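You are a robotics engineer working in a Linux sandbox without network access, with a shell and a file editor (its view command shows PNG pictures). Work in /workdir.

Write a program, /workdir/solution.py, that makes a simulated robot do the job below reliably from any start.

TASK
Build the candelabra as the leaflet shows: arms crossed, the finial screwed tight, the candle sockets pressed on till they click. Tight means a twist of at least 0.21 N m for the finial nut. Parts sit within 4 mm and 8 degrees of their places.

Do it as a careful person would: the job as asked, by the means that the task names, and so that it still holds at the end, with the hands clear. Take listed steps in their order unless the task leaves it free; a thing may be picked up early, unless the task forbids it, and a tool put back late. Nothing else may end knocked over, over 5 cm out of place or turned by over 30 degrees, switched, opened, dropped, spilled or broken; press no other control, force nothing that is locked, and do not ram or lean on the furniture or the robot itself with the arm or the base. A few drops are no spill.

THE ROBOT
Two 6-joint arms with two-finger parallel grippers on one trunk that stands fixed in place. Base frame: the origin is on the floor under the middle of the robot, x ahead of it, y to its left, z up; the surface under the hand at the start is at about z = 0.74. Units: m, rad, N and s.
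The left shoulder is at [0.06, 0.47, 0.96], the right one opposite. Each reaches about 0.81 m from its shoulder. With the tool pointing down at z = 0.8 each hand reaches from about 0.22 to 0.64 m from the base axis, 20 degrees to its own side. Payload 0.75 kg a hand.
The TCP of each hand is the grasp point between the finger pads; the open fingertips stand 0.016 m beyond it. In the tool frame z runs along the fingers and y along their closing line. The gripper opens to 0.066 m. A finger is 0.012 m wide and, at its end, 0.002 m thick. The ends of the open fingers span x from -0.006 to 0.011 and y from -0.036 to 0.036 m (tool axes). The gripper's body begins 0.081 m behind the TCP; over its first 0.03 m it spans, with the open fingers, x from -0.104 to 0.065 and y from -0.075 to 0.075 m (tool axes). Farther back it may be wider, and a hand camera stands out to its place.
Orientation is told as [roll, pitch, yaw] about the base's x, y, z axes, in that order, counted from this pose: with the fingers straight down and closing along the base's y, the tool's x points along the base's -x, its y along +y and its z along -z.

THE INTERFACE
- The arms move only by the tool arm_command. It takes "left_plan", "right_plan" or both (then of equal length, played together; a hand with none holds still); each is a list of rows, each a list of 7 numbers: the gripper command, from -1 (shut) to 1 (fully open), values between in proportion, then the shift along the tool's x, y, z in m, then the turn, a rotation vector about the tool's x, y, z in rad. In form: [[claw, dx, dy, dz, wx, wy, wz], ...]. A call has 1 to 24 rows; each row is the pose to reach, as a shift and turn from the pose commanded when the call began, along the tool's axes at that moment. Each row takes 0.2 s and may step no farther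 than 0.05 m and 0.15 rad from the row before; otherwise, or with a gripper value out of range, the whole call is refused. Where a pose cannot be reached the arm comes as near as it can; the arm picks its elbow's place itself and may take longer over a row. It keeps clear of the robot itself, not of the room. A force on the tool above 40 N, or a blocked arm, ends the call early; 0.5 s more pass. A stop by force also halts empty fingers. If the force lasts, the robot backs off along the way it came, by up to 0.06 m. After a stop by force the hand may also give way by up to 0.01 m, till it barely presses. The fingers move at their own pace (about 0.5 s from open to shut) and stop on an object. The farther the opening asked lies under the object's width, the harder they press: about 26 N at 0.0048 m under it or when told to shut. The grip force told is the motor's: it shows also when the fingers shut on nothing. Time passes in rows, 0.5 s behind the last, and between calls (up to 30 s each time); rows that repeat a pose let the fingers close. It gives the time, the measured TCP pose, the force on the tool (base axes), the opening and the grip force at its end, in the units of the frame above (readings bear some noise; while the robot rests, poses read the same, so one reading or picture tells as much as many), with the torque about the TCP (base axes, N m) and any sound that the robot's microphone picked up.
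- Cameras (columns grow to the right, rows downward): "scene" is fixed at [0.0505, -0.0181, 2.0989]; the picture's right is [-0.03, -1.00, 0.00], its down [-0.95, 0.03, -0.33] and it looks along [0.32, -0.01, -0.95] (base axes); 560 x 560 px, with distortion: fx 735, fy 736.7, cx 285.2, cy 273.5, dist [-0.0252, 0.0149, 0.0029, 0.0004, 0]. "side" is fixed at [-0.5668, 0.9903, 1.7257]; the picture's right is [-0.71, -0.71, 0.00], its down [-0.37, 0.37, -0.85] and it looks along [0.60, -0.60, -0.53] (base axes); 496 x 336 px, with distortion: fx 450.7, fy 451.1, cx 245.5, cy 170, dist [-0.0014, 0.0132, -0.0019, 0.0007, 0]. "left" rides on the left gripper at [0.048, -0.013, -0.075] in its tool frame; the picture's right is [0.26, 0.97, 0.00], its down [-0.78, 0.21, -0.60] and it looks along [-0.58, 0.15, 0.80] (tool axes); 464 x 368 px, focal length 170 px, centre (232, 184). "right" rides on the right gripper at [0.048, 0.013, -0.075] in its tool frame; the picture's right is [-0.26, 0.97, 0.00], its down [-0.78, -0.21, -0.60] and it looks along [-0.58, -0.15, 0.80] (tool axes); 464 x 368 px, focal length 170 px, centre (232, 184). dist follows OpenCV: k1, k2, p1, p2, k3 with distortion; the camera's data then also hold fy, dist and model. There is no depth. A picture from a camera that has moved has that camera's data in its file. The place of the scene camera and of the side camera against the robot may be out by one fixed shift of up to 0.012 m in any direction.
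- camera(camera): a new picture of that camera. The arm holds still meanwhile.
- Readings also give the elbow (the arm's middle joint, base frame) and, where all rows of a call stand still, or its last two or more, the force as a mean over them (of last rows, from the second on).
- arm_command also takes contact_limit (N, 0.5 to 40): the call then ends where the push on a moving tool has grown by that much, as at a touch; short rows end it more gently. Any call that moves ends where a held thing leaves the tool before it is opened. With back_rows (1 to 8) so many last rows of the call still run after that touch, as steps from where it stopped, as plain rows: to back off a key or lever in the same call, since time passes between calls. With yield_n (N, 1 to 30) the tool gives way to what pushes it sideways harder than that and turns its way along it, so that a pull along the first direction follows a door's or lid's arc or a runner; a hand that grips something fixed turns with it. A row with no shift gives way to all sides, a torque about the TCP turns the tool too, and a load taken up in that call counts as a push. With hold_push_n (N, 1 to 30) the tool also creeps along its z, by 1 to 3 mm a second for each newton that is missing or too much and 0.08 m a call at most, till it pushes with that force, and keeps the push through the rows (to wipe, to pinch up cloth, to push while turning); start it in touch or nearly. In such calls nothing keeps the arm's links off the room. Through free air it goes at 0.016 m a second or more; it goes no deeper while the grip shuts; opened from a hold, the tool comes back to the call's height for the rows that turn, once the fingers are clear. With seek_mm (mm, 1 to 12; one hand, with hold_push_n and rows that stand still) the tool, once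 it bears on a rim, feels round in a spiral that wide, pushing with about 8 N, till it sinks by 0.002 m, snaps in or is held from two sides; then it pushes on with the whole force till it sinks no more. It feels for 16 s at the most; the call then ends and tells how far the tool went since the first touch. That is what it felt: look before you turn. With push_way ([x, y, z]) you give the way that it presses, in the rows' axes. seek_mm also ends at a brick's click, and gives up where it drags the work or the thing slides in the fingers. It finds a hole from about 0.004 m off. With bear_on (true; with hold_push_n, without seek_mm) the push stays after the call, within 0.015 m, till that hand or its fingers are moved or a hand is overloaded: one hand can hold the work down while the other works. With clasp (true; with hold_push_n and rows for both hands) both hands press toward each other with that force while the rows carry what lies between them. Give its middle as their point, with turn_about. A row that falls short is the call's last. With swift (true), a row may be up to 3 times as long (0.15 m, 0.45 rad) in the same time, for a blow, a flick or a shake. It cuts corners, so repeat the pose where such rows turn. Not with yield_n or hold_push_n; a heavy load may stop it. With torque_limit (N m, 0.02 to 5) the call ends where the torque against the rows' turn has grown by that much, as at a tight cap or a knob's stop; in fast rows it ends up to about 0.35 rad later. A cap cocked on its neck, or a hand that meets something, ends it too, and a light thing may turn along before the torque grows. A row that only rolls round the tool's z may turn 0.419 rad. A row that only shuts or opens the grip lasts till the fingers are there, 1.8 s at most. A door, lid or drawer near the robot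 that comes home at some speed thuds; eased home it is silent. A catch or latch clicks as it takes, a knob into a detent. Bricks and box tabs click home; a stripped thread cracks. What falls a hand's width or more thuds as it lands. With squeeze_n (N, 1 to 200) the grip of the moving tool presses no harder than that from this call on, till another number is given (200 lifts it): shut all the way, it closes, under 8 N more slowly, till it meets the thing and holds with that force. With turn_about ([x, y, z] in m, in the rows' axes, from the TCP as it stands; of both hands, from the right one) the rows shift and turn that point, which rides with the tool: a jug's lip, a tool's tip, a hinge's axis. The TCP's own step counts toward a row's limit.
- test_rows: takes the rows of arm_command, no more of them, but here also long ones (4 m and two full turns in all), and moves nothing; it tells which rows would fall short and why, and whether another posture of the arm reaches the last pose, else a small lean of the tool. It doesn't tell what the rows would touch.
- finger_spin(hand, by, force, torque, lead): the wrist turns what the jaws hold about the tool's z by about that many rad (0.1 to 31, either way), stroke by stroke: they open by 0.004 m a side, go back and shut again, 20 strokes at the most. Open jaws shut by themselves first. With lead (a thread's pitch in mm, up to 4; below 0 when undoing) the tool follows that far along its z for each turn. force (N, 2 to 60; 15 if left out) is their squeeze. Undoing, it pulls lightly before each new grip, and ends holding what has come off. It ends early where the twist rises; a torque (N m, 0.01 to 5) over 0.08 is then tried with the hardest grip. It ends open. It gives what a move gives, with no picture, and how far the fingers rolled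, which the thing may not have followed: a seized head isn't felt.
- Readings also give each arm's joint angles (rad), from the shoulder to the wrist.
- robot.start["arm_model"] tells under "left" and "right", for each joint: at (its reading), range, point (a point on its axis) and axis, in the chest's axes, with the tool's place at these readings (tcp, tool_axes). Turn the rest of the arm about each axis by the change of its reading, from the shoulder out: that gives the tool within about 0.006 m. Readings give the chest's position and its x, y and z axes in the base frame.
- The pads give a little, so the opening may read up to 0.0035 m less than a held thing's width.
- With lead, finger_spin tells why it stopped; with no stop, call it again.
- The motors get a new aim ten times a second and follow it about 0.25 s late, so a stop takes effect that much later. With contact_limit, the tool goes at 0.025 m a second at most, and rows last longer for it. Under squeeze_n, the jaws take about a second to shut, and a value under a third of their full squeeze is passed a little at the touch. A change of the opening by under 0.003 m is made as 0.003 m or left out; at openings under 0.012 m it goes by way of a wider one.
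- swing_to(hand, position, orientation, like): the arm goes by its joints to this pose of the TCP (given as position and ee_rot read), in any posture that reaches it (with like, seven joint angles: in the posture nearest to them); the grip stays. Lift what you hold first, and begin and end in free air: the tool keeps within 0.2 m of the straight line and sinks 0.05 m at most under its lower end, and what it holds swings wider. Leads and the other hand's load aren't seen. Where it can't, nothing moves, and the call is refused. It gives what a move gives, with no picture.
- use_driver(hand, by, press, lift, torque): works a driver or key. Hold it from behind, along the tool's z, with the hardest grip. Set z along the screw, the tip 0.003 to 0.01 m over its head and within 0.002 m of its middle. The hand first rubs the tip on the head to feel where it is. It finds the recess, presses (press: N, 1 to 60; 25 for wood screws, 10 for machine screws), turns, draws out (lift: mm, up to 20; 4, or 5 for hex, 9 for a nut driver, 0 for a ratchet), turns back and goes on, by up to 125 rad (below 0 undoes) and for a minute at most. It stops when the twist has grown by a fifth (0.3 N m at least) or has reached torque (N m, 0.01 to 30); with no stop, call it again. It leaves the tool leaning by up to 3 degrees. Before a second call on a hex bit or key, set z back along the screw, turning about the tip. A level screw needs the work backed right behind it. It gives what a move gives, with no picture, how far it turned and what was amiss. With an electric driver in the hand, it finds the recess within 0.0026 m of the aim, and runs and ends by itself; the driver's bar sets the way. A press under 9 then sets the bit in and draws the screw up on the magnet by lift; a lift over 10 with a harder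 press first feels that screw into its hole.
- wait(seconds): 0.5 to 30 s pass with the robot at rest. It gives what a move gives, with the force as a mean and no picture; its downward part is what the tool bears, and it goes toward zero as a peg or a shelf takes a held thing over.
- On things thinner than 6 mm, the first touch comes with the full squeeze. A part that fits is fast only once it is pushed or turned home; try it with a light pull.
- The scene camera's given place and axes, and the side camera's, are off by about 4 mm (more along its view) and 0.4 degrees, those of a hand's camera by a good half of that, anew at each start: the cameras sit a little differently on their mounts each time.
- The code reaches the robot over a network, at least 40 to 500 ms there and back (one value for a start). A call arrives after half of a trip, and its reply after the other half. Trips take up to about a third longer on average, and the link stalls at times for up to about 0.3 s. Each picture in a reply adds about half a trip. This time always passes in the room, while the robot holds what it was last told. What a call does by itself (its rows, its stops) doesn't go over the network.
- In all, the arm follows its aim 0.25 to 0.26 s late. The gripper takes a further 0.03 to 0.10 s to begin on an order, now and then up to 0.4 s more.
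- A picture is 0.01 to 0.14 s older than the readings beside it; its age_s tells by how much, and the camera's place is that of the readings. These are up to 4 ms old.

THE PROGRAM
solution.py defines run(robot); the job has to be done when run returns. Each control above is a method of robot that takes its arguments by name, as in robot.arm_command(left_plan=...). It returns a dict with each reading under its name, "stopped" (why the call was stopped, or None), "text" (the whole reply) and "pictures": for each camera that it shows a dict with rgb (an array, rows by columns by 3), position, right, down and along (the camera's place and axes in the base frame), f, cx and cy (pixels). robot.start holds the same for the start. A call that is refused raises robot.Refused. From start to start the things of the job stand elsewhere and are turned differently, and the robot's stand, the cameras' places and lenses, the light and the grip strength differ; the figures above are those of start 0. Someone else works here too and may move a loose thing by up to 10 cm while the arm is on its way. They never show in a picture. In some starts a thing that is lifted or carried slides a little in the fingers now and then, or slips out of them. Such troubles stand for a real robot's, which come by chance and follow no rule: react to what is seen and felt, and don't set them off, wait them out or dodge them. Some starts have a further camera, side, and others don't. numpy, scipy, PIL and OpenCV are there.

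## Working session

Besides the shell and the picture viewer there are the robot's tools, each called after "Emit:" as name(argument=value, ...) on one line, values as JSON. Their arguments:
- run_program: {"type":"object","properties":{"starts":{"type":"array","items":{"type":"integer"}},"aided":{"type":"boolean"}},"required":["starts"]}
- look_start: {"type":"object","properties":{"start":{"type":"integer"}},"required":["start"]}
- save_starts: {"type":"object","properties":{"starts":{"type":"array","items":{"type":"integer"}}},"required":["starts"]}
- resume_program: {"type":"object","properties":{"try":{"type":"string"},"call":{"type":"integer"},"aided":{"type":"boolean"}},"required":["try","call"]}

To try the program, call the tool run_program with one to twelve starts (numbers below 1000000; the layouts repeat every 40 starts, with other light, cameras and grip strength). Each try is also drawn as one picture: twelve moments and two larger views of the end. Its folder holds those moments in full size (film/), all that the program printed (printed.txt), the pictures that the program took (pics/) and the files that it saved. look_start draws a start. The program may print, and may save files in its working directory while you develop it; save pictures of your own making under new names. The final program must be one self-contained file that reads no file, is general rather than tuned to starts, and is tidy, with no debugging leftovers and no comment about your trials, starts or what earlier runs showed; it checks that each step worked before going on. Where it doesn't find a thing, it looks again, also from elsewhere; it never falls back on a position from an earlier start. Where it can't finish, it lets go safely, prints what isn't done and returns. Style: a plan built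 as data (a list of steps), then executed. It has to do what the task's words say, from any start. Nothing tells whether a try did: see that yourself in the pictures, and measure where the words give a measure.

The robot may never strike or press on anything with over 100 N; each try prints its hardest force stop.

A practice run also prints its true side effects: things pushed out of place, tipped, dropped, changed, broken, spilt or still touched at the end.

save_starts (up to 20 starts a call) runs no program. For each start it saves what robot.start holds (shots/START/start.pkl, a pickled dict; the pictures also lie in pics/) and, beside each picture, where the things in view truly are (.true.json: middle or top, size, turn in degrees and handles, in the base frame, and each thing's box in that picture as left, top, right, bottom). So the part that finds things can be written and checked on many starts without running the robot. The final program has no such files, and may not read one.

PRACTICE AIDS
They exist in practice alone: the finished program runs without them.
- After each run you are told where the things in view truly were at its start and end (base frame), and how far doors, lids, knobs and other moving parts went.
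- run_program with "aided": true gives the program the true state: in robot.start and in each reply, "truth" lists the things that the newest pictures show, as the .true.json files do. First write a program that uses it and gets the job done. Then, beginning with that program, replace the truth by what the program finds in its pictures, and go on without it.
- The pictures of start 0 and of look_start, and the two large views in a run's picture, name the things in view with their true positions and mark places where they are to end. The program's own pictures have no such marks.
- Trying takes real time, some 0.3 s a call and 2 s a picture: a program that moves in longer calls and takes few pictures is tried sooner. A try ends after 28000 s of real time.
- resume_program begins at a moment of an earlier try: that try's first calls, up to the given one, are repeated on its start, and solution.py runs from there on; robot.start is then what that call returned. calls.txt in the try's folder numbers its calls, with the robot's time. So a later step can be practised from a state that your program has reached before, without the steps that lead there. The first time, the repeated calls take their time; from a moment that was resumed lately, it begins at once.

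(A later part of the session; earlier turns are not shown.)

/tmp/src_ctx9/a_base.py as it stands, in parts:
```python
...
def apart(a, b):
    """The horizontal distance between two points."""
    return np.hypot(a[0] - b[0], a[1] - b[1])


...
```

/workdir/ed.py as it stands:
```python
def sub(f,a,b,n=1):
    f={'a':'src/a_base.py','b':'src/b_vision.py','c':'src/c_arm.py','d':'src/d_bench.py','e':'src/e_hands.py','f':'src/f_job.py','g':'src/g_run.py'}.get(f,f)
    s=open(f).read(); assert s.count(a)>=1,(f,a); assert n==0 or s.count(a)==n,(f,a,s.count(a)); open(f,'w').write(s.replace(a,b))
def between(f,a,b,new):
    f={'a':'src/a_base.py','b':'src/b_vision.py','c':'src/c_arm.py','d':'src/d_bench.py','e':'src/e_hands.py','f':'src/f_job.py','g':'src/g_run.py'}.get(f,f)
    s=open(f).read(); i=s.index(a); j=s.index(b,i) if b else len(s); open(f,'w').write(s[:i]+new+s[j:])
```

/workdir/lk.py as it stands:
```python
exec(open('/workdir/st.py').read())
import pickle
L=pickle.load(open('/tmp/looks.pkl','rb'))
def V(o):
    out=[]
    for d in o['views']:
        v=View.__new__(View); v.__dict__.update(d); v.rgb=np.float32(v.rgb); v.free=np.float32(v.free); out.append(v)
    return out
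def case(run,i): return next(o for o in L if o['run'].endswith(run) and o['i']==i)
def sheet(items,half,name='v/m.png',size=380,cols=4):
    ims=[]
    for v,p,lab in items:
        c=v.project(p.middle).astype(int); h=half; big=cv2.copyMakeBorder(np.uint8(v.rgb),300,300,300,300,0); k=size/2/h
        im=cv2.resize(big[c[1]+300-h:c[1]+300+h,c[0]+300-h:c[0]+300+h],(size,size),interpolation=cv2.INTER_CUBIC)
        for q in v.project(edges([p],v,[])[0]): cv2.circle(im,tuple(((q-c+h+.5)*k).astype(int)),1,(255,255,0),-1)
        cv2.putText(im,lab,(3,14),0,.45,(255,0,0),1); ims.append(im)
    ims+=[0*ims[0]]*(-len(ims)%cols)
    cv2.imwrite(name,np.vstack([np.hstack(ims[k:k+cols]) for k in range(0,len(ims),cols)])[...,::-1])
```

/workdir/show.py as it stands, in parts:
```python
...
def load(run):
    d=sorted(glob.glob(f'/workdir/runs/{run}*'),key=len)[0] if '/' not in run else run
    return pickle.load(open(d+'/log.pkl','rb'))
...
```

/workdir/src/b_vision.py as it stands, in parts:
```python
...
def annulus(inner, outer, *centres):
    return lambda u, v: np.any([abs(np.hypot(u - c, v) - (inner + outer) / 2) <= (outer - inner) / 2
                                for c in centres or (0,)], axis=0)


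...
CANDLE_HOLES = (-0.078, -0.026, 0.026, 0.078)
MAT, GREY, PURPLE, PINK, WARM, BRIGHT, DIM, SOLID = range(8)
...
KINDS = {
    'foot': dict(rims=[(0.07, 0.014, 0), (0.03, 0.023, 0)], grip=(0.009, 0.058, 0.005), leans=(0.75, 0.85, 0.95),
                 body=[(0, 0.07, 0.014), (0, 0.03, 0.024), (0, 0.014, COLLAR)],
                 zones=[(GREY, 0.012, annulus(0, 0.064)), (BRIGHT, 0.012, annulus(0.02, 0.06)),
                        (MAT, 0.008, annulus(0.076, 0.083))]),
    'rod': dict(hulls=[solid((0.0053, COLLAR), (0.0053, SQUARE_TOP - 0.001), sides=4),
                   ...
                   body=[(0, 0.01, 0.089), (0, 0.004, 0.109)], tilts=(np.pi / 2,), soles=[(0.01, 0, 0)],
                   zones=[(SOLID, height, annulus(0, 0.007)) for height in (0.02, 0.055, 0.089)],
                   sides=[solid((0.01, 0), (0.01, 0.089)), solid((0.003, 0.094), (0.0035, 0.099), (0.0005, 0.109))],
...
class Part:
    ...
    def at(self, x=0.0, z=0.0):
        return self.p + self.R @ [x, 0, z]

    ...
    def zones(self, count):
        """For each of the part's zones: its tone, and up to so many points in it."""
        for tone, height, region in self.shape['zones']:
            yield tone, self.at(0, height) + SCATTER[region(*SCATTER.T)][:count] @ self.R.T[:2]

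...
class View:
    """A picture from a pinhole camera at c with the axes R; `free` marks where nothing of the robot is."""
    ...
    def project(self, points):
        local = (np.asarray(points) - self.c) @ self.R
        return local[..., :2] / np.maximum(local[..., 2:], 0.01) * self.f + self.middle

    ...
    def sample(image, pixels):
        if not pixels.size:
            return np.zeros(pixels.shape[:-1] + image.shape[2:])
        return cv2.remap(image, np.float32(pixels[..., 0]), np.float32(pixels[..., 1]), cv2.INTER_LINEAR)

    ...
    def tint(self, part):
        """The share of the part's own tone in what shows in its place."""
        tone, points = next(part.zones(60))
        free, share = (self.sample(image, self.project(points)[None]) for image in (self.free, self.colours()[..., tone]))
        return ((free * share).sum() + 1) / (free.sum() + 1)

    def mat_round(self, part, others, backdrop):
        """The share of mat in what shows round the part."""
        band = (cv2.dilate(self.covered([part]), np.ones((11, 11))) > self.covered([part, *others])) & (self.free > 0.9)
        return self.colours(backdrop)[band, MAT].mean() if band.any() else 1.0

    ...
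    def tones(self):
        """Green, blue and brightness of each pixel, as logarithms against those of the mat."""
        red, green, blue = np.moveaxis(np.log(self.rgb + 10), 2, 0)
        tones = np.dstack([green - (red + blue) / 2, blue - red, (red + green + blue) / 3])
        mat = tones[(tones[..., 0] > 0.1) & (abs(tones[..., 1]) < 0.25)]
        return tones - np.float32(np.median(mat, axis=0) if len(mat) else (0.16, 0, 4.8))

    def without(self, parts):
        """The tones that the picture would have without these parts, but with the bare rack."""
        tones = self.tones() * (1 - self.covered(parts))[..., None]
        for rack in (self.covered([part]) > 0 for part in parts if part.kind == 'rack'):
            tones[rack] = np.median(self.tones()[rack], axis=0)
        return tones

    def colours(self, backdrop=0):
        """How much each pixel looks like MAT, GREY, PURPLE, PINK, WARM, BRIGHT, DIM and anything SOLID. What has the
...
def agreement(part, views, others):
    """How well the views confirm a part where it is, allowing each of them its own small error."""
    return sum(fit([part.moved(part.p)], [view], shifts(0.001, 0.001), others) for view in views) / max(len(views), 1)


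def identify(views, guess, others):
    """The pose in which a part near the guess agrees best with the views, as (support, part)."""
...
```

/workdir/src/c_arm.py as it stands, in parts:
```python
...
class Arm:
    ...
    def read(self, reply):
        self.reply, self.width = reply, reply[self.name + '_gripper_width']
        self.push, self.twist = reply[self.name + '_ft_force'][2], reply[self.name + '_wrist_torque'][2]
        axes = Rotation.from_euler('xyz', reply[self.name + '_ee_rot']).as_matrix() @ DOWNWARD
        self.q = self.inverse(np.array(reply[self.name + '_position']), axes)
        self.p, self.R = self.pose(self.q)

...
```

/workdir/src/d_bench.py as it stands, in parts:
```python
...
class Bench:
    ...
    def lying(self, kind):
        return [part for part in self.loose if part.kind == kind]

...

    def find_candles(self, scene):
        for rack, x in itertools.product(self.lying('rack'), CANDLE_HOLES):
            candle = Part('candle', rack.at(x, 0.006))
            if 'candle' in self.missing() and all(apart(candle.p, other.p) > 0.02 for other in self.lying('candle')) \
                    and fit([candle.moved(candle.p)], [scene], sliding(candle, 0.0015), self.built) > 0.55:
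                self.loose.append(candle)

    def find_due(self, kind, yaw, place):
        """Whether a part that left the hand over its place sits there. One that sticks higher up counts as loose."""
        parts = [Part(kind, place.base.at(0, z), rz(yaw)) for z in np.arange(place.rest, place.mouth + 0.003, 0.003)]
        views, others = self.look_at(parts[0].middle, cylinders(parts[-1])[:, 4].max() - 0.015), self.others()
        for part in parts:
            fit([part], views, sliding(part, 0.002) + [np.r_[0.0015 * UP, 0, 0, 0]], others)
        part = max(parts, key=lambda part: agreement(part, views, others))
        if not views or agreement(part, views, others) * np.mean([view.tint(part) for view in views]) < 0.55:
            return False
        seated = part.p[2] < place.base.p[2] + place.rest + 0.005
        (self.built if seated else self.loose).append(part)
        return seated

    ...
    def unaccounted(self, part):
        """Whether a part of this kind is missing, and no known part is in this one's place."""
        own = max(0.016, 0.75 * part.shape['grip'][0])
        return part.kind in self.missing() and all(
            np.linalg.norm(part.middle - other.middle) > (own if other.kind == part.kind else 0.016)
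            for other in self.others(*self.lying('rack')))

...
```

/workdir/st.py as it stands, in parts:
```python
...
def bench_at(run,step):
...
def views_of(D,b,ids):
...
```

```bash
cd /workdir; cat src/c_arm.py
```

```text
# ---------------------------------------------------------------- the arms

UPPER_ARM, FOREARM, HAND, BEND = 0.30585, 0.3, 0.19975, 0.196
LOWEST = np.array([-2.6, -1.7, 0.5, -2.9, 0.27, -2.98])
HIGHEST = np.array([2.6, 1.205, 2.95, 2.9, 2.13, 2.98])
STIFFNESS = np.array([250, 300, 250, 70, 70, 15])
WIDEST = 0.066
EMPTY = 0.004  # fingers that shut farther than this hold nothing
TOUCH = 4.0  # the upward force that tells a touch from the joints' friction
SHOULDER_JOINT, ROLL_JOINT = np.eye(6)[1], np.eye(6)[5]
SWING, DYING = np.array([0.008, 0, 0.016, 0.012, 0.012, 0.008]), (1, -0.75, 0.58, -0.42, 0.3, -0.15, 0)

# Sections of a finger (z, x from, x to, thickness) and the boxes of the gripper's body (x, y, z ranges).
FINGER = np.array([(-0.078, -0.028, 0.028, 0.027), (-0.05, -0.028, 0.028, 0.027), (-0.01, -0.0135, 0.016, 0.012),
                   (0.016, -0.004, 0.008, 0.002)])
BODY = [((-0.025, 0.025), (-0.077, 0.077), (-0.102, -0.078)), ((0.025, 0.065), (-0.028, 0.028), (-0.102, -0.081)),
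        ((-0.12, -0.04), (-0.026, 0.026), (-0.14, -0.093)), ((-0.04, 0.04), (-0.04, 0.04), (-0.22, -0.102))]


def finger_points(width, side, heights):
    points = []
    for z in heights:
        front, back, thickness = (np.interp(z, FINGER[:, 0], FINGER[:, k]) for k in (1, 2, 3))
        points += [(x, side * (width / 2 + y), z) for x in np.linspace(front, back, 4) for y in (0, thickness)]
    return np.array(points)


@functools.cache
def hand_points(width):
    """Points on the surface of the gripper, in its own axes."""
    points = [finger_points(width, side, (0.016, 0.008, 0, -0.01, -0.022, -0.036, -0.05, -0.064)) for side in (-1, 1)]
    for box in BODY:
        grid = np.array(list(itertools.product(*(np.linspace(a, b, int((b - a) / 0.022) + 2) for a, b in box))))
        points.append(grid[np.isclose(grid[:, :, None], box).any(axis=(1, 2))])
    return np.vstack(points)


class Arm:
    """One arm. `q` holds its joint angles as read, `aim` those last commanded, `p` and `R` its true tool pose."""
    SPREAD = np.array([0.02, 0.01, 0.01] + [0.05] * 3 + [0.003] * 3 + [0.004] * 3)

    def __init__(self, robot, name):
        self.robot, self.name = robot, name
        self.side = 1 if name == 'left' else -1
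        self.shoulder = np.array([0.06, 0.47 * self.side, 0.96])
        self.error = np.zeros(12)  # of the six joints, then of the camera's place and axes
        self.lag = np.array([[-3, 4, 1, -4, -3, -3], [3, 29, 20, 4, 3, 3]]) / 1000  # while rising, while falling
        self.opening, self.held = WIDEST, None
        self.balks = []  # postures in which the present step has failed
        self.read(robot.start)
        self.aim = self.q - self.lag.mean(axis=0)
        lens = View(robot.start['pictures'][name])
        self.mount = self.R.T @ (lens.c - self.p), self.R.T @ lens.R
        self.rest = self.inverse(np.array([0.04, 0.73 * self.side, 1.05]), attitude(1.6 * self.side))

    def chain(self, q):
        """Elbow, tool place and tool axes at these joint angles."""
        elbow = self.shoulder + UPPER_ARM * (rz(q[0]) @ ry(q[1] + BEND))[:, 2]
        forearm = rz(q[0]) @ ry(q[1] + q[2])
        R = forearm @ rz(q[3]) @ ry(q[4]) @ rz(q[5])
        return elbow, elbow + FOREARM * forearm[:, 2] + HAND * R[:, 2], R

    def inverse(self, p, R):
        wrist = p - HAND * R[:, 2] - self.shoulder
        cosine = (wrist @ wrist - UPPER_ARM ** 2 - FOREARM ** 2) / (2 * UPPER_ARM * FOREARM)
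        fold = np.arccos(np.clip(cosine, -1, 1))
        pitch = np.arctan2(np.hypot(*wrist[:2]), wrist[2]) - np.arctan2(FOREARM * np.sin(fold),
                                                                        UPPER_ARM + FOREARM * np.cos(fold))
        M = (rz(bearing(wrist)) @ ry(pitch + fold)).T @ R
        return np.array([bearing(wrist), pitch - BEND, fold + BEND, bearing(M[:, 2]),
                         np.arccos(np.clip(M[2, 2], -1, 1)), np.arctan2(M[2, 1], -M[2, 0])])

    def pose(self, q):
        return self.chain(q + self.error[:6])[1:]

    def joints(self, p, R, slack=0.0):
        """The joint angles for a tool pose, or None if it is out of reach."""
        q = self.inverse(p, R) - self.error[:6]
        return q if np.all(q > LOWEST - slack) and np.all(q < HIGHEST + slack) else None

    def camera(self, q):
        p, R = self.pose(q)
        return p + R @ (self.mount[0] + self.error[6:9]), R @ turn(self.error[9:]) @ self.mount[1]

    def read(self, reply):
        self.reply, self.width = reply, reply[self.name + '_gripper_width']
        self.push, self.twist = reply[self.name + '_ft_force'][2], reply[self.name + '_wrist_torque'][2]
        axes = Rotation.from_euler('xyz', reply[self.name + '_ee_rot']).as_matrix() @ DOWNWARD
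        self.q = self.inverse(np.array(reply[self.name + '_position']), axes)
        self.p, self.R = self.pose(self.q)

    def heard(self, *sounds):
        return any(sound in line for line in self.reply['text'].splitlines() if 'heard' in line for sound in sounds)

    def look(self):
        view = View(self.robot.camera(camera=self.name)['pictures'][self.name])
        view.eye, view.q = self, self.q
        view.c, view.R = self.camera(self.q)
        view.hide_fingers([self.p + finger_points(self.width, side, (0.016, -0.06)) @ self.R.T for side in (-1, 1)])
        return view

    def rows_between(self, a, b):
        if np.allclose(a[:5], b[:5]):
            return int(abs(b[5] - a[5]) / 0.4) + 1
        poses = [self.chain(q) for q in np.linspace(a, b, 7)]
        return int(6 * max(max(np.linalg.norm(end - p) / 0.046, np.linalg.norm(turn_of(R.T @ axes)) / 0.14)
                           for (_, p, R), (_, end, axes) in zip(poses, poses[1:]))) + 1

    def send(self, aims, **options):
        """Command these joint angles one after the other."""
        steps = []
        for a, b in zip([self.aim, *aims], aims):
            count = self.rows_between(a, b)
            steps += [a + (b - a) * (k + 1) / count for k in range(count)]
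        claw = float(np.clip(2 * self.opening / WIDEST - 1, -1, 1))
        for first in range(0, len(steps), 24):
            _, p0, R0 = self.chain(self.aim)
            rows = [[claw, *(R0.T @ (p - p0)).round(7).tolist(), *turn_of(R0.T @ R).round(7).tolist()]
                    for _, p, R in map(self.chain, steps[first:first + 24])]
            self.read(self.robot.arm_command(**{self.name + '_plan': rows}, **options))
            self.aim = steps[first + len(rows) - 1]
            short = 'out of reach' in self.reply['text'] and 'squeeze_n' not in options
            if short or self.reply['stopped']:
                self.aim = self.q - self.lag.mean(axis=0)
                if 'torque_limit' in options:
                    return
                raise Failed(self.reply['stopped'] or f'the {self.name} arm fell short of its goal')

    def follow(self, path):
        """Pass through these joint angles; each command leads by the lag that friction gives the joint."""
        aims, lag = [], self.q - self.aim
        for before, q in zip([self.q, *path], path):
            lag = np.where(q - before > 3e-4, self.lag[0], np.where(q - before < -3e-4, self.lag[1], lag))
            aims.append(q - lag)
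        self.send(aims)

    def straight(self, p, R, step=0.03):
        """The joint angles along the straight line to a tool pose; it ends with a short step."""
        shift, twist = p - self.p, turn_of(self.R.T @ R)
        count = int(max(np.linalg.norm(shift) / step, np.linalg.norm(twist) / (3.5 * step))) + 1
        path = [self.joints(self.p + shift * t, self.R @ turn(twist * t), 0.06)
                for t in np.r_[1:count, count - 0.3, count] / count]
        if any(q is None for q in path) or np.abs(np.diff([self.q, *path], axis=0)).max() > 1:
            raise Failed(f'the {self.name} arm cannot go straight there')
        return path

    def line(self, p, R=None, step=0.03):
        self.follow(self.straight(p, self.R if R is None else R, step))

    def settle(self, p, R, tolerance=0.001):
        """Take up what friction has left of the way to a tool pose."""
        goal = self.straight(p, R)[-1]
        for _ in range(3):
            if np.linalg.norm(self.p - p) < tolerance or self.push > TOUCH:
                break
            left, lag = goal - self.q, self.q - self.aim
            lag = np.where(left > 0, np.minimum(self.lag[0], lag), np.maximum(self.lag[1], lag))
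            self.send([np.where(abs(left) > np.array([1, 1.5, 2, 3, 3, 6]) / 1000, goal - lag, self.aim)])

    def holding(self, q=None):
        """The part in the hand, where it is at these joint angles."""
        p, R = self.pose(self.q if q is None else q)
        return self.held.moved(p + R @ self.held.p, R @ self.held.R)

    def relative(self, part):
        """The part in the tool's frame."""
        return part.moved(self.R.T @ (part.p - self.p), self.R.T @ part.R)

    def lowered(self, q, offset, z):
        """These joint angles with the shoulder turned so that the tool's point `offset` is at the height z."""
        for _ in range(3):
            p, R = self.pose(q)
            point = p + R @ offset
            q = q + SHOULDER_JOINT * (point[2] - z) / ((point - self.shoulder) @ level(q[0]))
        return q

    def poise(self, p, R, offset, height, tolerance):
        """Come to rest `height` above a tool pose, so that the shoulder alone will bring the tool's point `offset`
        down on its place. Dying swings leave each joint in the middle of its friction; the wrist does the rest."""
        goal, target = self.joints(p, R, 0.1), p + R @ offset
        if goal is None:
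            raise Failed(f'the {self.name} arm does not reach the place')
        self.follow([self.lowered(goal, offset, target[2] + height + 0.004)])
        middle = self.lag.mean(axis=0)
        aim = self.lowered(goal, offset, target[2] + height) - np.r_[0, self.lag[0, 1], middle[2:]]
        self.send([aim + SWING * size for size in DYING])

        def landing(q):
            place, axes = self.pose(self.lowered(q, offset, target[2]))
            return (place + axes @ offset)[:2]

        for tries in range(8):
            miss = target[:2] - landing(self.q)
            if np.linalg.norm(miss) < tolerance * (1 + 0.1 * tries):
                break
            slope = np.array([landing(self.q + 0.001 * joint) - landing(self.q) for joint in np.eye(6)[3:5]]).T / 0.001
            middle[3:5] += (self.q - self.aim - middle)[3:5] / (tries + 2)
            aim[3:5] = self.q[3:5] + np.linalg.solve(slope.T @ slope + 0.0004 * np.eye(2), slope.T @ miss) - middle[3:5]
            self.send([aim + SWING * [0, 0, 0, 1, 1, 0] * size for size in DYING])

    def sink(self, offset, z):
        """Lower the tool's point `offset` to the height z by the shoulder alone; gives the height it came to."""
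        left = self.lowered(self.q, offset, z)[1] - self.lag[0, 1] - self.aim[1]
        count = int(abs(left) / 0.006) + 1
        self.send([self.aim + SHOULDER_JOINT * left * (k + 1) / count for k in range(count)])
        return (self.p + self.R @ offset)[2]

    def compliance(self, offset):
        """How far each joint's command has to lead for a newton of downward push at the tool's point `offset`."""
        heights = np.array([(p + R @ offset)[2] for p, R in map(self.pose, [self.q, *(self.q + 0.001 * np.eye(6))])])
        return (heights[0] - heights[1:]) / 0.001 / STIFFNESS

    def grip(self, opening, squeeze=200):
        self.opening = opening
        self.send([self.aim], squeeze_n=squeeze)

    def reset(self, q):
        """Go to these joint angles by the robot's own means, so that the commanded pose is known exactly."""
        _, p, R = self.chain(q)
        angles = Rotation.from_matrix(R @ DOWNWARD).as_euler('xyz')
        like = np.insert(q * [-self.side, 1, 1, -self.side, 1, -self.side], 2, 0)
        self.read(self.robot.swing_to(hand=self.name, position=p.tolist(), orientation=angles.tolist(),
                                      like=like.tolist()))
        self.aim = q


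class Overhead:
    """The scene camera."""
    SPREAD = np.array([0.01] * 3 + [0.008] * 3)

    def __init__(self, robot):
        self.robot, self.error = robot, np.zeros(6)
        self.given = View(robot.start['pictures']['scene'])

    def camera(self, _):
        return self.given.c + self.error[:3], turn(self.error[3:]) @ self.given.R

    def look(self):
        view = View(self.robot.camera(camera='scene')['pictures']['scene'])
        view.eye, view.q = self, None
        view.c, view.R = self.camera(None)
        return view


# ---------------------------------------------------------------- calibration

def in_sight(part, view):
    """Whether the view shows the part near enough, from above and clear of the fingers."""
    ray = part.at(0, 0.015) - view.c
    distance = np.linalg.norm(ray)
    return (distance / view.f < 0.0024 and -ray[2] > 0.55 * distance
            and view.sample(view.free, view.project(part.outline(view)[0])[None]).mean() > 0.8)


def align(view, parts):
    """Turn an uncalibrated view until the parts lie on what it shows."""
    colours = cv2.GaussianBlur(view.colours() * view.free[..., None], (0, 0), 1.2)
    turns = Rotation.from_rotvec(list(itertools.product(np.arange(-0.14, 0.141, 0.0175), repeat=3))).as_matrix()
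    merit = 0
    for part in parts:
        if np.linalg.norm(part.p - view.c) < 0.45 and part.upright:
            score = 1
            for tone, points in part.zones(16):
                local = (points - view.c) @ view.R @ turns
                pixels = local[..., :2] / np.maximum(local[..., 2:], 0.01) * view.f + view.middle
                score = score * view.sample(colours[..., tone], pixels).mean(axis=1)
            merit = merit + score
    view.R = view.R @ turns[np.argmax(merit)]


def sightings(view, parts, reach):
    """(view, part, height, pixel) for each part that the view shows well: where its middle lies in the picture."""
    found = []
    for part in parts:
        if part.kind != 'rack' and part.upright and in_sight(part, view):
            twin = part.moved(part.p)
            if fit([twin], [view], sliding(twin, reach / 1.8 * np.linalg.norm(part.p - view.c) / view.f)) > 0.5:
                height = twin.outline(view)[0][:, 2].mean() - twin.p[2]
                found.append((view, part, height, view.project(twin.at(0, height))))
    return found


def calibrate(eyes, views, sights):
    """Adjust the errors of arms and cameras, and the parts' places, until all sightings agree."""
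    parts = list({id(part): part for _, part, _, _ in sights}.values())
    places = np.array([part.p for part in parts])
    index = np.array([parts.index(part) for _, part, _, _ in sights])
    rows = np.array([views.index(view) for view, _, _, _ in sights])
    lifted = places[index] + np.outer([height for _, _, height, _ in sights], UP)
    pixels = np.array([(pixel - view.middle) / view.f for view, _, _, pixel in sights])
    focal = np.array([[view.f] for view, _, _, _ in sights])
    cuts = np.cumsum([len(eye.error) for eye in eyes])

    def misfit(x):
        *errors, shifts = np.split(x, cuts)
        for eye, error in zip(eyes, errors):
            eye.error = error * eye.SPREAD
        for view in views:
            view.c, view.R = view.eye.camera(view.q)
        shifts = np.c_[shifts.reshape(-1, 2), np.zeros(len(parts))] * 0.02
        for part, place in zip(parts, places + shifts):
            part.p = place
        local = np.einsum('ni,nij->nj', lifted + shifts[index] - np.array([view.c for view in views])[rows],
                          np.array([view.R for view in views])[rows])
        return np.r_[((local[:, :2] / local[:, 2:] - pixels) * focal / 0.45).ravel(), x]

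    x = np.r_[np.concatenate([eye.error / eye.SPREAD for eye in eyes]), np.zeros(2 * len(parts))]
    for scale in (6.0, 2.0):
        x = least_squares(misfit, x, loss='cauchy', f_scale=scale, max_nfev=15).x
    return np.linalg.norm(misfit(x)[:2 * len(sights)].reshape(-1, 2), axis=1) * 0.45
```

```bash
cd /workdir; cat > t27.py <<'E'
exec(open('/workdir/lk.py').read())
import glob
rows=[];ims=[]
for d in sorted(glob.glob('runs/06[1-3]_start*'))+sorted(glob.glob('runs/057_start*')):
    if not os.path.exists(d+'/log.pkl'): continue
    D=load(d); b=bench_at(d,max(k for k in D['states'] if k<=2))
    cache={}
    for i,f in enumerate(D['fits']):
        if f['by']!='find_candles': continue
        vi=f['view']
        if vi not in cache: cache[vi]=views_of(D,b,[vi])[0]
        v=cache[vi]; c=Part(*f['before'][0]); tr=D['views'][vi]['truth']
        there=any(t['name']=='taper candle' and apart(t['centre'],c.p)<.012 and t['centre'][2]>.77 for t in tr) if tr else None
        rows.append((d[5:],i,vi,f['support'],there,c,dict(v.__dict__,rgb=np.uint8(v.rgb),free=np.uint8(v.free),eye=None),[Part(*p) for p in b.__dict__ and D['states'][1]['loose']]))
pickle.dump([(r[0],r[1],r[2],r[3],r[4],(r[5].kind,r[5].p,r[5].R),r[6],[(p.kind,p.p,p.R) for p in r[7]]) for r in rows],open('/tmp/cand.pkl','wb'))
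print(len(rows))
for r in rows:
    if not r[4]: print(r[:5])
print(sorted(round(r[3],2) for r in rows if r[4]))
E
time python3 t27.py
```

```text
Traceback (most recent call last):
  File "/workdir/t27.py", line 5, in <module>
    if not os.path.exists(d+'/log.pkl'): continue
           ^^
NameError: name 'os' is not defined. Did you forget to import 'os'?

real	0m0.625s
user	0m0.573s
sys	0m0.228s
```

```bash
cd /workdir; sed -i 's/^import glob/import glob,os/' t27.py; time python3 t27.py
```

```text
171
('061_start20', 484, 212, np.float32(0.2658132), False)
('061_start20', 493, 218, np.float32(0.2549656), False)
('061_start20', 494, 218, np.float32(0.2661648), False)
('061_start20', 544, 246, np.float32(0.27145058), False)
('061_start20', 545, 246, np.float32(0.2375094), False)
('061_start20', 546, 246, np.float32(0.25160158), False)
('061_start20', 547, 246, np.float32(0.2583885), False)
('061_start28', 528, 223, np.float32(0.17998005), False)
('061_start28', 538, 229, np.float32(0.19825956), False)
('061_start28', 539, 229, np.float32(0.23064983), False)
('061_start34', 452, 189, np.float32(0.21799412), False)
('061_start34', 461, 195, np.float32(0.2440755), False)
('061_start34', 462, 195, np.float32(0.2806124), False)
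('061_start34', 496, 210, np.float32(0.22556236), False)
('061_start34', 497, 210, np.float32(0.2949041), False)
('061_start34', 498, 210, np.float32(0.23186831), False)
('061_start34', 499, 210, np.float32(0.24099049), False)
('061_start34', 522, 224, np.float32(0.24923517), False)
('061_start34', 523, 224, np.float32(0.2752882), False)
('061_start34', 524, 224, np.float32(0.24584962), False)
('061_start34', 525, 224, np.float32(0.25860468), False)
('063_start42', 449, 171, np.float32(0.4619538), False)
('063_start42', 450, 171, np.float32(0.5840085), False)
('063_start42', 457, 173, np.float32(0.47524753), False)
('063_start42', 458, 173, np.float32(0.56520957), False)
('063_start42', 465, 175, np.float32(0.48186377), False)
('063_start42', 466, 175, np.float32(0.5574808), False)
('063_start42', 473, 177, np.float32(0.46826586), False)
('063_start42', 474, 177, np.float32(0.559666), False)
('063_start42', 481, 179, np.float32(0.46580255), False)
('063_start42', 482, 179, np.float32(0.58323187), False)
('063_start42', 489, 181, np.float32(0.49040157), False)
('063_start42', 490, 181, np.float32(0.56939805), False)
('063_start43', 783, 291, np.float32(0.56602985), False)
('063_start43', 790, 293, np.float32(0.5690339), False)
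('063_start43', 808, 299, np.float32(0.56435645), False)
('063_start43', 814, 301, np.float32(0.5603398), False)
('063_start43', 831, 307, np.float32(0.39674476), False)
('063_start43', 832, 307, np.float32(0.5264819), False)
('063_start43', 833, 307, np.float32(0.6732673), False)
('063_start43', 838, 309, np.float32(0.4157982), False)
('063_start43', 839, 309, np.float32(0.52878034), False)
('063_start43', 840, 309, np.float32(0.6732673), False)
('063_start43', 845, 311, np.float32(0.40303305), False)
('063_start43', 846, 311, np.float32(0.5251583), False)
('063_start43', 847, 311, np.float32(0.6732673), False)
('063_start43', 852, 313, np.float32(0.40209207), False)
('063_start43', 853, 313, np.float32(0.5299072), False)
('063_start43', 854, 313, np.float32(0.6732673), False)
('063_start43', 859, 315, np.float32(0.40160498), False)
('063_start43', 860, 315, np.float32(0.5247525), False)
('063_start43', 861, 315, np.float32(0.6732673), False)
('063_start43', 866, 317, np.float32(0.40277627), False)
('063_start43', 867, 317, np.float32(0.52630335), False)
('063_start43', 868, 317, np.float32(0.6732673), False)
[np.float32(0.66), np.float32(0.68), np.float32(0.69), np.float32(0.71), np.float32(0.71), np.float32(0.71), np.float32(0.72), np.float32(0.73), np.float32(0.73), np.float32(0.73), np.float32(0.73), np.float32(0.73), np.float32(0.74), np.float32(0.74), np.float32(0.74), np.float32(0.75), np.float32(0.75), np.float32(0.75), np.float32(0.75), np.float32(0.76), np.float32(0.76), np.float32(0.76), np.float32(0.76), np.float32(0.76), np.float32(0.76), np.float32(0.76), np.float32(0.76), np.float32(0.76), np.float32(0.76), np.float32(0.76), np.float32(0.76), np.float32(0.77), np.float32(0.77), np.float32(0.77), np.float32(0.77), np.float32(0.77), np.float32(0.77), np.float32(0.77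), np.float32(0.77), np.float32(0.77), np.float32(0.78), np.float32(0.78), np.float32(0.78), np.float32(0.78), np.float32(0.78), np.float32(0.78), np.float32(0.78), np.float32(0.78), np.float32(0.78), np.float32(0.79), np.float32(0.79), np.float32(0.79), np.float32(0.79), np.float32(0.79), np.float32(0.79), np.float32(0.79), np.float32(0.79), np.float32(0.8), np.float32(0.8), np.float32(0.8), np.float32(0.8), np.float32(0.8), np.float32(0.8), np.float32(0.8), np.float32(0.8), np.float32(0.8), np.float32(0.8), np.float32(0.8), np.float32(0.8), np.float32(0.8), np.float32(0.8), np.float32(0.8), np.float32(0.8), np.float32(0.81), np.float32(0.81), np.float32(0.81), np.float32(0.81), np.float32(0.81), np.float32(0.81), np.float32(0.81), np.float32(0.81), np.float32(0.81), np.float32(0.81), np.float32(0.81), np.float32(0.81), np.float32(0.81), np.float32(0.81), np.float32(0.81), np.float32(0.82), np.float32(0.82), np.float32(0.82), np.float32(0.82), np.float32(0.82), np.float32(0.83), np.float32(0.83), np.float32(0.83), np.float32(0.83), np.float32(0.83), np.float32(0.83), np.float32(0.83), np.float32(0.83), np.float32(0.83), np.float32(0.83), np.float32(0.84), np.float32(0.84), np.float32(0.84), np.float32(0.84), np.float32(0.84), np.float32(0.84), np.float32(0.85), np.float32(0.86), np.float32(0.87), np.float32(0.87), np.float32(0.87), np.float32(0.9), np.float32(0.91)]
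real	0m7.664s
user	0m5.447s
sys	0m2.272s
```

```bash
cd /workdir; cat > t28.py <<'E'
exec(open('/workdir/lk.py').read())
C=pickle.load(open('/tmp/cand.pkl','rb'))
def mk(r):
    v=View.__new__(View); v.__dict__.update(r[6]); v.rgb=np.float32(v.rgb); v.free=np.float32(v.free); return v
items=[]
for run,i in (('063_start42',450),('063_start43',833),('063_start43',783),('061_start20',484)):
    r=next(r for r in C if r[0]==run and r[1]==i); items.append((mk(r),Part(*r[5]),'%s %.2f'%(run,r[3])))
T=[r for r in C if r[4]]; T.sort(key=lambda r:r[3])
for r in T[:2]+T[40:42]: items.append((mk(r),Part(*r[5]),'%s %.2f'%(r[0],r[3])))
sheet(items,50)
res={True:[],False:[]}
for r in C:
    v=mk(r); c=Part(*r[5]); rack=[Part(*p) for p in r[7] if p[0]=='rack']
    bd=v.without(rack)
    col=v.colours(bd)[...,SOLID]
    z=[v.sample(col,v.project(pts)[None]).mean() for _,pts in c.zones(40)]
    res[bool(r[4])].append(z+[r[3]])
for k in res: print(k,np.percentile(res[k],[0,5,50,95,100],axis=0).round(2))
E
python3 t28.py
```

```text
True [[0.   0.06 0.   0.66]
 [0.   0.15 0.34 0.72]
 [0.15 0.66 0.6  0.8 ]
 [0.66 0.86 0.69 0.85]
 [0.81 0.93 0.77 0.91]]
False [[0.   0.   0.   0.18]
 [0.   0.   0.   0.22]
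 [0.   0.04 0.07 0.46]
 [0.23 0.28 0.2  0.67]
 [0.34 0.32 0.22 0.67]]
```

View /workdir/v/m.png

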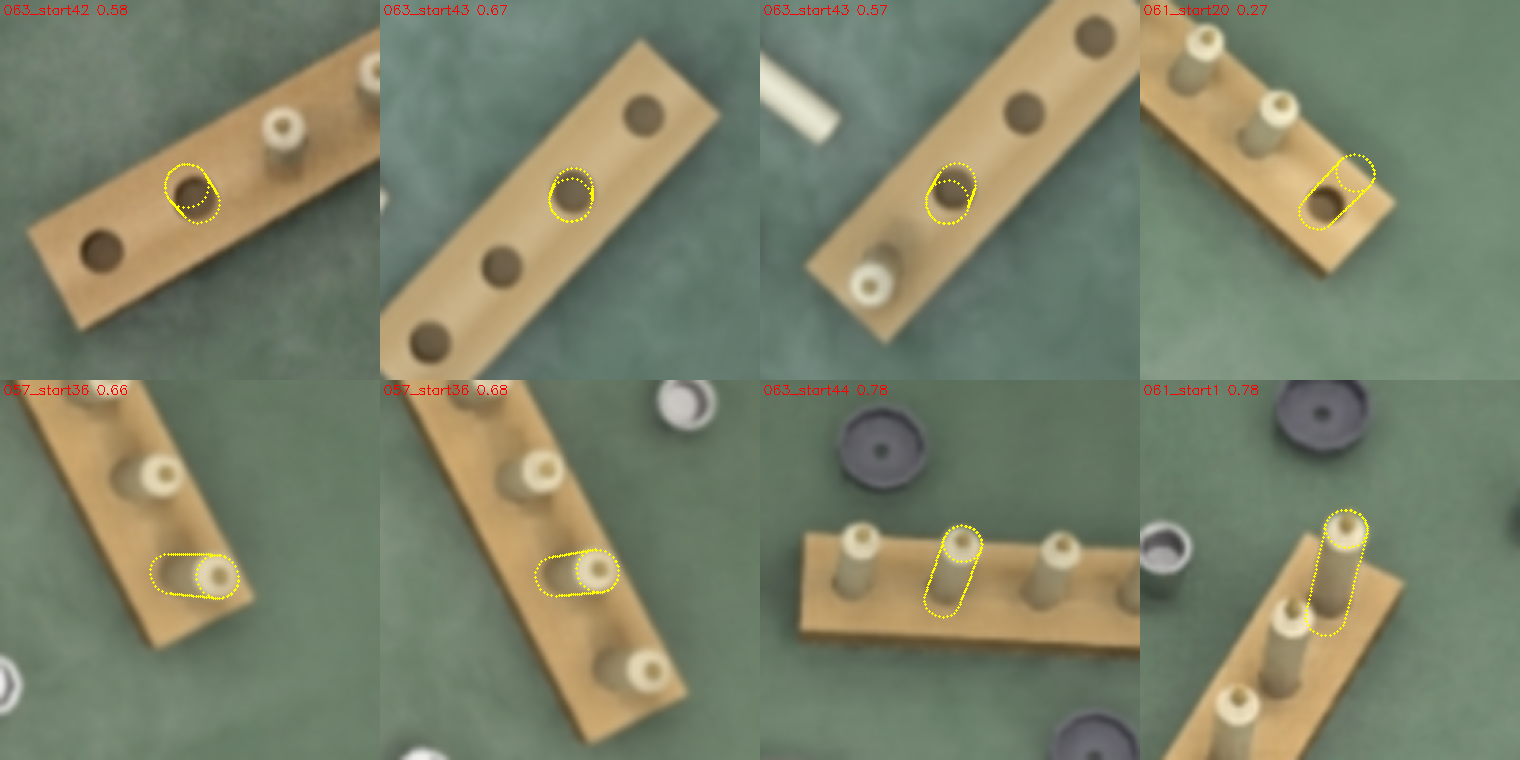

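```bash
cd /workdir; cat > t28.py <<'E'
exec(open('/workdir/lk.py').read())
C=pickle.load(open('/tmp/cand.pkl','rb'))
def mk(r):
    v=View.__new__(View); v.__dict__.update(r[6]); v.rgb=np.float32(v.rgb); v.free=np.float32(v.free); return v
res={True:[],False:[]}
KINDS['candle']['zones']=[(BRIGHT,.089,annulus(.004,.009))]
for r in C:
    v=mk(r); c=Part(*r[5])
    t=v.tint(c); l=v.sample(v.tones()[...,2],v.project(next(c.zones(60))[1])[None]).mean()
    res[bool(r[4])].append([t,l,r[3],t*r[3]])
for k in res: print(k,np.percentile(res[k],[0,5,50,95,100],axis=0).round(2))
E
python3 t28.py
```

```text
True [[0.98 0.41 0.66 0.66]
 [0.99 0.43 0.72 0.72]
 [1.   0.48 0.8  0.79]
 [1.   0.57 0.85 0.85]
 [1.   0.57 0.91 0.91]]
False [[0.55 0.02 0.18 0.12]
 [0.56 0.02 0.22 0.19]
 [0.69 0.14 0.46 0.29]
 [0.96 0.34 0.67 0.4 ]
 [0.97 0.34 0.67 0.4 ]]
```

```bash
cd /workdir; cat > /tmp/e.py <<'E'
from ed import *
sub('b','''zones=[(SOLID, height, annulus(0, 0.007)) for height in (0.02, 0.055, 0.089)],''',
'''zones=[(BRIGHT, 0.089, annulus(0.004, 0.009)), *[(SOLID, z, annulus(0, 0.007)) for z in (0.02, 0.055, 0.089)]],''')
between('d','    def find_candles','    def find_due','''    def find_candles(self, scene):
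        for rack, x in itertools.product(self.lying('rack'), CANDLE_HOLES):
            candle = Part('candle', rack.at(x, 0.006))
            if self.unaccounted(candle) and agreement(candle, [scene], self.built) * scene.tint(candle) > 0.5:
                self.loose.append(candle)

''')
E
python3 /tmp/e.py; cat t25.py; cat >> t28.py <<'E'
res={True:[],False:[]}
for r in C:
    v=mk(r); c=Part(*r[5]); res[bool(r[4])].append(agreement(c,[v],[])*v.tint(c))
for k in res: print(k,np.percentile(res[k],[0,5,50,95,100],axis=0).round(2))
E
python3 t28.py | tail -2; head -20 off.py
```

```text
# build test set of close looks -> /tmp/looks.pkl
exec(open('/workdir/st.py').read())
import glob,pickle
NAME={'arm':'candelabra arm','ring':'drip ring','spacer':'gem spacer','finial':'finial nut','purple bead':'faceted bead','pink bead':'faceted bead','candle':'taper candle','socket':'taper socket'}
out=[]
for run in [r[5:] for r in sorted(glob.glob('runs/058_*')+glob.glob('runs/06[0134]_*'))]:
    D=load(run); b=bench_at(run,max(k for k in D['states'] if k<=3)); seen=set(); last={}
    for i,f in enumerate(D['fits']):
        if f['by']!='identify' or len(f['views'])<2 or tuple(f['views']) in seen: continue
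        seen.add(tuple(f['views'])); g=Part(*f['before'][0]); others=[Part(*o) for o in f['others']]
        key=(g.kind,*(g.middle[:2]/.012).round())
        if key in last: continue
        last[key]=1
        T=[np.r_[t['centre'],t['tilt']] for v in f['views'] for t in (D['views'][v]['truth'] or []) if t['name']==NAME[g.kind]]
        T=[t for t in T if apart(t,g.middle)<(.07 if g.kind in('arm','candle') else .04) and t[2]<.81 and all(apart(t,o.middle)>.012 for o in others if NAME.get(o.kind)==NAME[g.kind])]
        views=views_of(D,b,f['views'])
        for v in views:
            c=np.clip(v.project(g.middle),0,[463,367]).astype(int); h=150 if g.kind in('arm','candle') else 100; x0,y0=np.maximum(c-h,0)
            v.rgb=np.uint8(v.rgb.round()); v.free=np.uint8(v.free)
        if T or np.random.default_rng(i).random()<.3: out.append(dict(run=run,i=i,views=[v.__dict__ for v in views],guess=f['before'][0],others=f['others'],truth=T[0] if T else None,old=f['support'],oldp=f['after'][0]))
pickle.dump(out,open('/tmp/looks.pkl','wb'))
import collections
print(len(out),collections.Counter((o['guess'][0],o['truth'] is not None) for o in out))
for o in out:
    if o['truth'] is not None and o['old']<.72: print(o['run'],o['i'],o['guess'][0],'%.2f'%o['old'],o['truth'],'guess off %.0f'%(1e3*apart(o['truth'],Part(*o['guess']).middle)),'tilt %.0f'%np.degrees(np.arccos(o['oldp'][2][2,2])))
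True [0.66 0.71 0.79 0.85 0.91]
False [0.11 0.17 0.28 0.4  0.41]
# offline helpers
import pickle,sys,time,glob
exec(''.join(open(f).read() for f in sorted(glob.glob('/workdir/src/[a-z]_*.py'))))
from mos import mosaic
from lay import layout
np.set_printoptions(precision=4,suppress=True,linewidth=200)
ALL=['foot','rack','arm','arm','purple bead','purple bead','pink bead','finial','spacer']+['ring']*4+['socket']*4
class Fake:
    Refused=RuntimeError
    def __init__(s,n): s.start=pickle.load(open(f'/workdir/shots/{n%40}/start.pkl','rb'))
def old_view(arm,v):
    w=View(dict(f=v['f'],cx=232.,cy=184.,position=v['c'],right=v['R'][:,0],down=v['R'][:,1],along=v['R'][:,2],rgb=v['rgb']))
    w.eye,w.q=arm,v.get('q2',v['q']);w.c,w.R=arm.camera(w.q);p,R=arm.pose(w.q)
    w.hide_fingers([p+finger_points(v['width'],side,(0.016,-0.06))@R.T for side in(-1,1)])
    return w
def draw(view,parts,scale=2,label=True,gamma=1):
    im=cv2.resize(np.uint8(255*np.clip(view.rgb[...,::-1]*(.6+.4*view.free[...,None])/255,0,1)**gamma),None,fx=scale,fy=scale,interpolation=cv2.INTER_CUBIC)
    for p in parts:
        u=view.project(p.outline(view)[0])
        for a in u:
```

```bash
cd /workdir; cat > t29.py <<'E'
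# evaluate identify on the looks: t29.py [hard]
exec(open('/workdir/lk.py').read())
import multiprocessing as mp
def centre(p): return p.at(0,max(h for _,_,h in p.shape['body'])/2)
def one(k):
    o=L[k]; views=V(o); others=[Part(*x) for x in o['others']]; g=Part(*o['guess']); t0=time.time()
    s,p=identify(views,g,others)
    tint=np.mean([v.tint(p) for v in views]); rnd=np.mean([v.mat_round(p,others,0) for v in views])
    return k,s,agreement(p,views,others),tint,rnd,(p.kind,p.p,p.R),time.time()-t0
if __name__=='__main__':
    cv2.setNumThreads(1)
    ks=[k for k,o in enumerate(L) if len(sys.argv)<2 or o['old']<.72]
    with mp.Pool(2) as pool: R=pool.map(one,ks,1)
    pickle.dump(R,open('/tmp/R.pkl','wb'))
    bad=0
    for k,s,a,tint,rnd,p,t in R:
        o=L[k]; p=Part(*p); tilt=np.degrees(np.arccos(np.clip(p.R[2,2],-1,1)))
        if o['truth'] is None: print('  none',o['run'],o['i'],p.kind,'s %.2f a %.2f tint %.2f rnd %.2f tilt %.0f'%(s,a,tint,rnd,tilt)); continue
        e=(centre(p)-o['truth'][:3])*1e3; tt=o['truth'][3]
        dt=abs(tilt-tt) if p.kind not in('purple bead','pink bead','spacer') else min(abs(tilt-tt),abs(180-tilt-tt))
        wrong=np.hypot(*e[:2])>7 or abs(e[2])>6 or dt>15; bad+=wrong
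        if wrong or s<.6: print('WRONG' if wrong else 'ok   ',o['run'],o['i'],p.kind,'s %.2f a %.2f tint %.2f rnd %.2f'%(s,a,tint,rnd),e.round(),'tilt %.0f/%.0f'%(tilt,tt),'%.1fs'%t)
    print('wrong',bad,'of',len(R),'time',np.mean([r[-1] for r in R]))
E
OMP_NUM_THREADS=1 OPENBLAS_NUM_THREADS=1 python3 t29.py
```

```text
WRONG 058_start1 511 candle s 0.45 a 0.55 tint 0.72 rnd 1.00 [-14.  -2.  -5.] tilt 68/68 2.7s
  none 058_start1 512 candle s 0.52 a 0.52 tint 0.47 rnd 0.34 tilt 0
WRONG 058_start1 517 candle s 0.25 a 0.25 tint 0.53 rnd 0.90 [-54. -10. -19.] tilt 90/68 2.5s
  none 058_start1 579 candle s 0.41 a 0.41 tint 0.13 rnd 0.00 tilt 90
  none 058_start1 633 candle s 0.33 a 0.33 tint 0.02 rnd 0.14 tilt 90
  none 058_start1 667 candle s 0.21 a 0.31 tint 0.02 rnd 0.12 tilt 91
  none 058_start17 44 purple bead s 0.48 a 0.48 tint 0.56 rnd 1.00 tilt 90
  none 058_start17 71 purple bead s 0.39 a 0.39 tint 0.21 rnd 0.77 tilt 55
WRONG 058_start17 142 spacer s 0.42 a 0.42 tint 0.46 rnd 0.78 [  6. -25.   4.] tilt 90/22 2.3s
ok    058_start20 93 spacer s 0.36 a 0.36 tint 0.34 rnd 1.00 [-2.  4.  0.] tilt 0/0 2.1s
  none 058_start20 94 spacer s 0.36 a 0.36 tint 0.02 rnd 0.88 tilt 90
  none 058_start34 356 socket s 0.89 a 0.89 tint 0.55 rnd 1.00 tilt 90
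WRONG 058_start5 38 purple bead s 0.94 a 0.94 tint 0.96 rnd 0.62 [-10.   1.  -0.] tilt 90/90 2.2s
WRONG 058_start5 61 purple bead s 0.93 a 0.93 tint 0.97 rnd 1.00 [-8.  0.  0.] tilt 0/0 2.3s
WRONG 058_start5 91 spacer s 0.88 a 0.88 tint 1.00 rnd 1.00 [-8.  0.  0.] tilt 0/0 1.3s
WRONG 058_start5 120 pink bead s 0.96 a 0.96 tint 0.96 rnd 1.00 [-8.  0. -0.] tilt 90/90 2.2s
WRONG 058_start5 156 arm s 0.66 a 0.66 tint 0.81 rnd 0.99 [-8. -1.  0.] tilt 90/90 2.7s
WRONG 058_start5 186 purple bead s 0.85 a 0.85 tint 0.94 rnd 0.90 [-10.   2.  -0.] tilt 90/90 2.6s
WRONG 058_start5 239 arm s 0.84 a 0.84 tint 0.97 rnd 1.00 [-8.  1.  0.] tilt 0/0 1.0s
WRONG 058_start5 272 finial s 0.88 a 0.88 tint 0.82 rnd 1.00 [-8. -1.  0.] tilt 131/129 3.3s
WRONG 058_start5 290 finial s 0.84 a 0.84 tint 1.00 rnd 1.00 [-8.  0.  0.] tilt 90/90 3.1s
WRONG 058_start5 352 ring s 0.81 a 0.81 tint 0.96 rnd 1.00 [-8.  2.  0.] tilt 0/0 0.3s
  none 058_start5 502 candle s 0.49 a 0.49 tint 0.02 rnd 0.00 tilt 90
WRONG 060_start34 57 purple bead s 0.43 a 0.43 tint 0.67 rnd 0.00 [ -1. -19.   4.] tilt 55/180 3.0s
  none 061_start1 460 socket s 0.37 a 0.47 tint 0.21 rnd 0.25 tilt 93
WRONG 061_start17 424 ring s 0.45 a 0.45 tint 0.94 rnd 1.00 [-6. -1. -8.] tilt 180/159 0.7s
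  none 061_start17 425 ring s 0.35 a 0.45 tint 0.69 rnd 0.83 tilt 20
WRONG 061_start17 481 ring s 0.43 a 0.43 tint 0.93 rnd 0.99 [-7. -1. -8.] tilt 180/159 0.7s
  none 061_start20 364 socket s 0.82 a 0.82 tint 0.61 rnd 1.00 tilt 90
  none 061_start20 421 socket s 0.70 a 0.70 tint 0.54 rnd 1.00 tilt 90
WRONG 061_start20 485 candle s 0.88 a 0.88 tint 0.98 rnd 1.00 [ 6.  3. -0.] tilt 90/90 1.4s
WRONG 061_start20 548 candle s 0.81 a 0.81 tint 0.65 rnd 1.00 [ 6.  4. -0.] tilt 90/90 1.5s
  none 061_start28 466 socket s 0.71 a 0.71 tint 0.55 rnd 1.00 tilt 75
WRONG 061_start5 42 purple bead s 0.63 a 0.73 tint 0.99 rnd 0.00 [-13.  -1.   2.] tilt 69/124 2.8s
WRONG 061_start5 67 purple bead s 0.95 a 0.95 tint 0.95 rnd 0.99 [-9. -0. -0.] tilt 90/90 2.1s
WRONG 061_start5 92 purple bead s 0.94 a 0.94 tint 0.98 rnd 1.00 [-10.   1.  -0.] tilt 90/90 2.2s
WRONG 061_start5 117 purple bead s 0.95 a 0.95 tint 0.99 rnd 1.00 [-9.  1. -0.] tilt 90/90 2.2s
WRONG 061_start5 152 spacer s 0.91 a 0.91 tint 1.00 rnd 1.00 [-8. -0.  0.] tilt 0/0 1.2s
WRONG 061_start5 299 arm s 0.80 a 0.80 tint 0.98 rnd 1.00 [-9.  1.  0.] tilt 0/0 0.9s
WRONG 061_start5 323 arm s 0.87 a 0.87 tint 0.98 rnd 0.99 [-8.  0.  0.] tilt 0/0 1.0s
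WRONG 061_start5 349 arm s 0.82 a 0.82 tint 0.98 rnd 1.00 [-8.  1.  0.] tilt 0/0 0.9s
WRONG 063_start42 186 arm s 0.64 a 0.64 tint 0.58 rnd 1.00 [5. 6. 0.] tilt 90/90 3.0s
WRONG 063_start43 247 pink bead s 0.33 a 0.33 tint 0.02 rnd 0.97 [ 28.   6. -12.] tilt 90/12 2.3s
WRONG 063_start43 250 pink bead s 0.68 a 0.78 tint 0.97 rnd 1.00 [-2.  3.  2.] tilt 84/12 3.1s
ok    063_start43 327 arm s 0.55 a 0.55 tint 0.72 rnd 1.00 [-3.  3.  0.] tilt 90/90 3.0s
WRONG 063_start44 305 arm s 0.41 a 0.41 tint 0.58 rnd 0.97 [30. 36. -5.] tilt 90/78 2.8s
  none 063_start44 311 arm s 0.18 a 0.18 tint 0.50 rnd 1.00 tilt 101
WRONG 063_start44 312 arm s 0.46 a 0.46 tint 0.68 rnd 0.95 [ -5. -14.  -5.] tilt 90/78 3.0s
WRONG 063_start44 313 arm s 0.37 a 0.37 tint 0.22 rnd 0.97 [-7. 48. -7.] tilt 101/78 3.2s
  none 063_start44 352 arm s 0.47 a 0.47 tint 0.97 rnd 0.55 tilt 101
  none 063_start44 357 arm s 0.32 a 0.32 tint 0.38 rnd 0.54 tilt 101
  none 063_start44 388 arm s 0.38 a 0.38 tint 0.40 rnd 0.60 tilt 0
ok    063_start48 285 ring s 0.42 a 0.42 tint 1.00 rnd 0.89 [-1.  3.  0.] tilt 180/180 0.6s
ok    063_start48 286 ring s 0.49 a 0.49 tint 1.00 rnd 1.00 [-4.  1.  0.] tilt 180/180 0.6s
ok    063_start48 289 ring s 0.55 a 0.55 tint 1.00 rnd 0.88 [-0.  4.  0.] tilt 180/180 0.6s
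  none 063_start48 291 ring s 0.23 a 0.23 tint 1.00 rnd 0.57 tilt 180
  none 063_start48 329 ring s 0.30 a 0.30 tint 0.96 rnd 0.54 tilt 0
  none 063_start49 303 arm s 0.03 a 0.03 tint 1.00 rnd 0.00 tilt 0
  none 063_start51 152 spacer s 0.42 a 0.42 tint 0.74 rnd 0.52 tilt 90
WRONG 063_start51 153 spacer s 0.51 a 0.51 tint 0.88 rnd 1.00 [-1. -1.  1.] tilt 90/0 2.0s
  none 063_start51 156 spacer s 0.38 a 0.48 tint 0.82 rnd 0.52 tilt 103
  none 063_start51 157 spacer s 0.33 a 0.33 tint 0.53 rnd 0.99 tilt 90
  none 063_start51 164 spacer s 0.41 a 0.51 tint 0.34 rnd 0.00 tilt 74
WRONG 063_start52 295 ring s 0.38 a 0.38 tint 0.39 rnd 0.98 [ -8.  11. -18.] tilt 180/77 0.6s
wrong 34 of 204 time 1.8805680637266122
```

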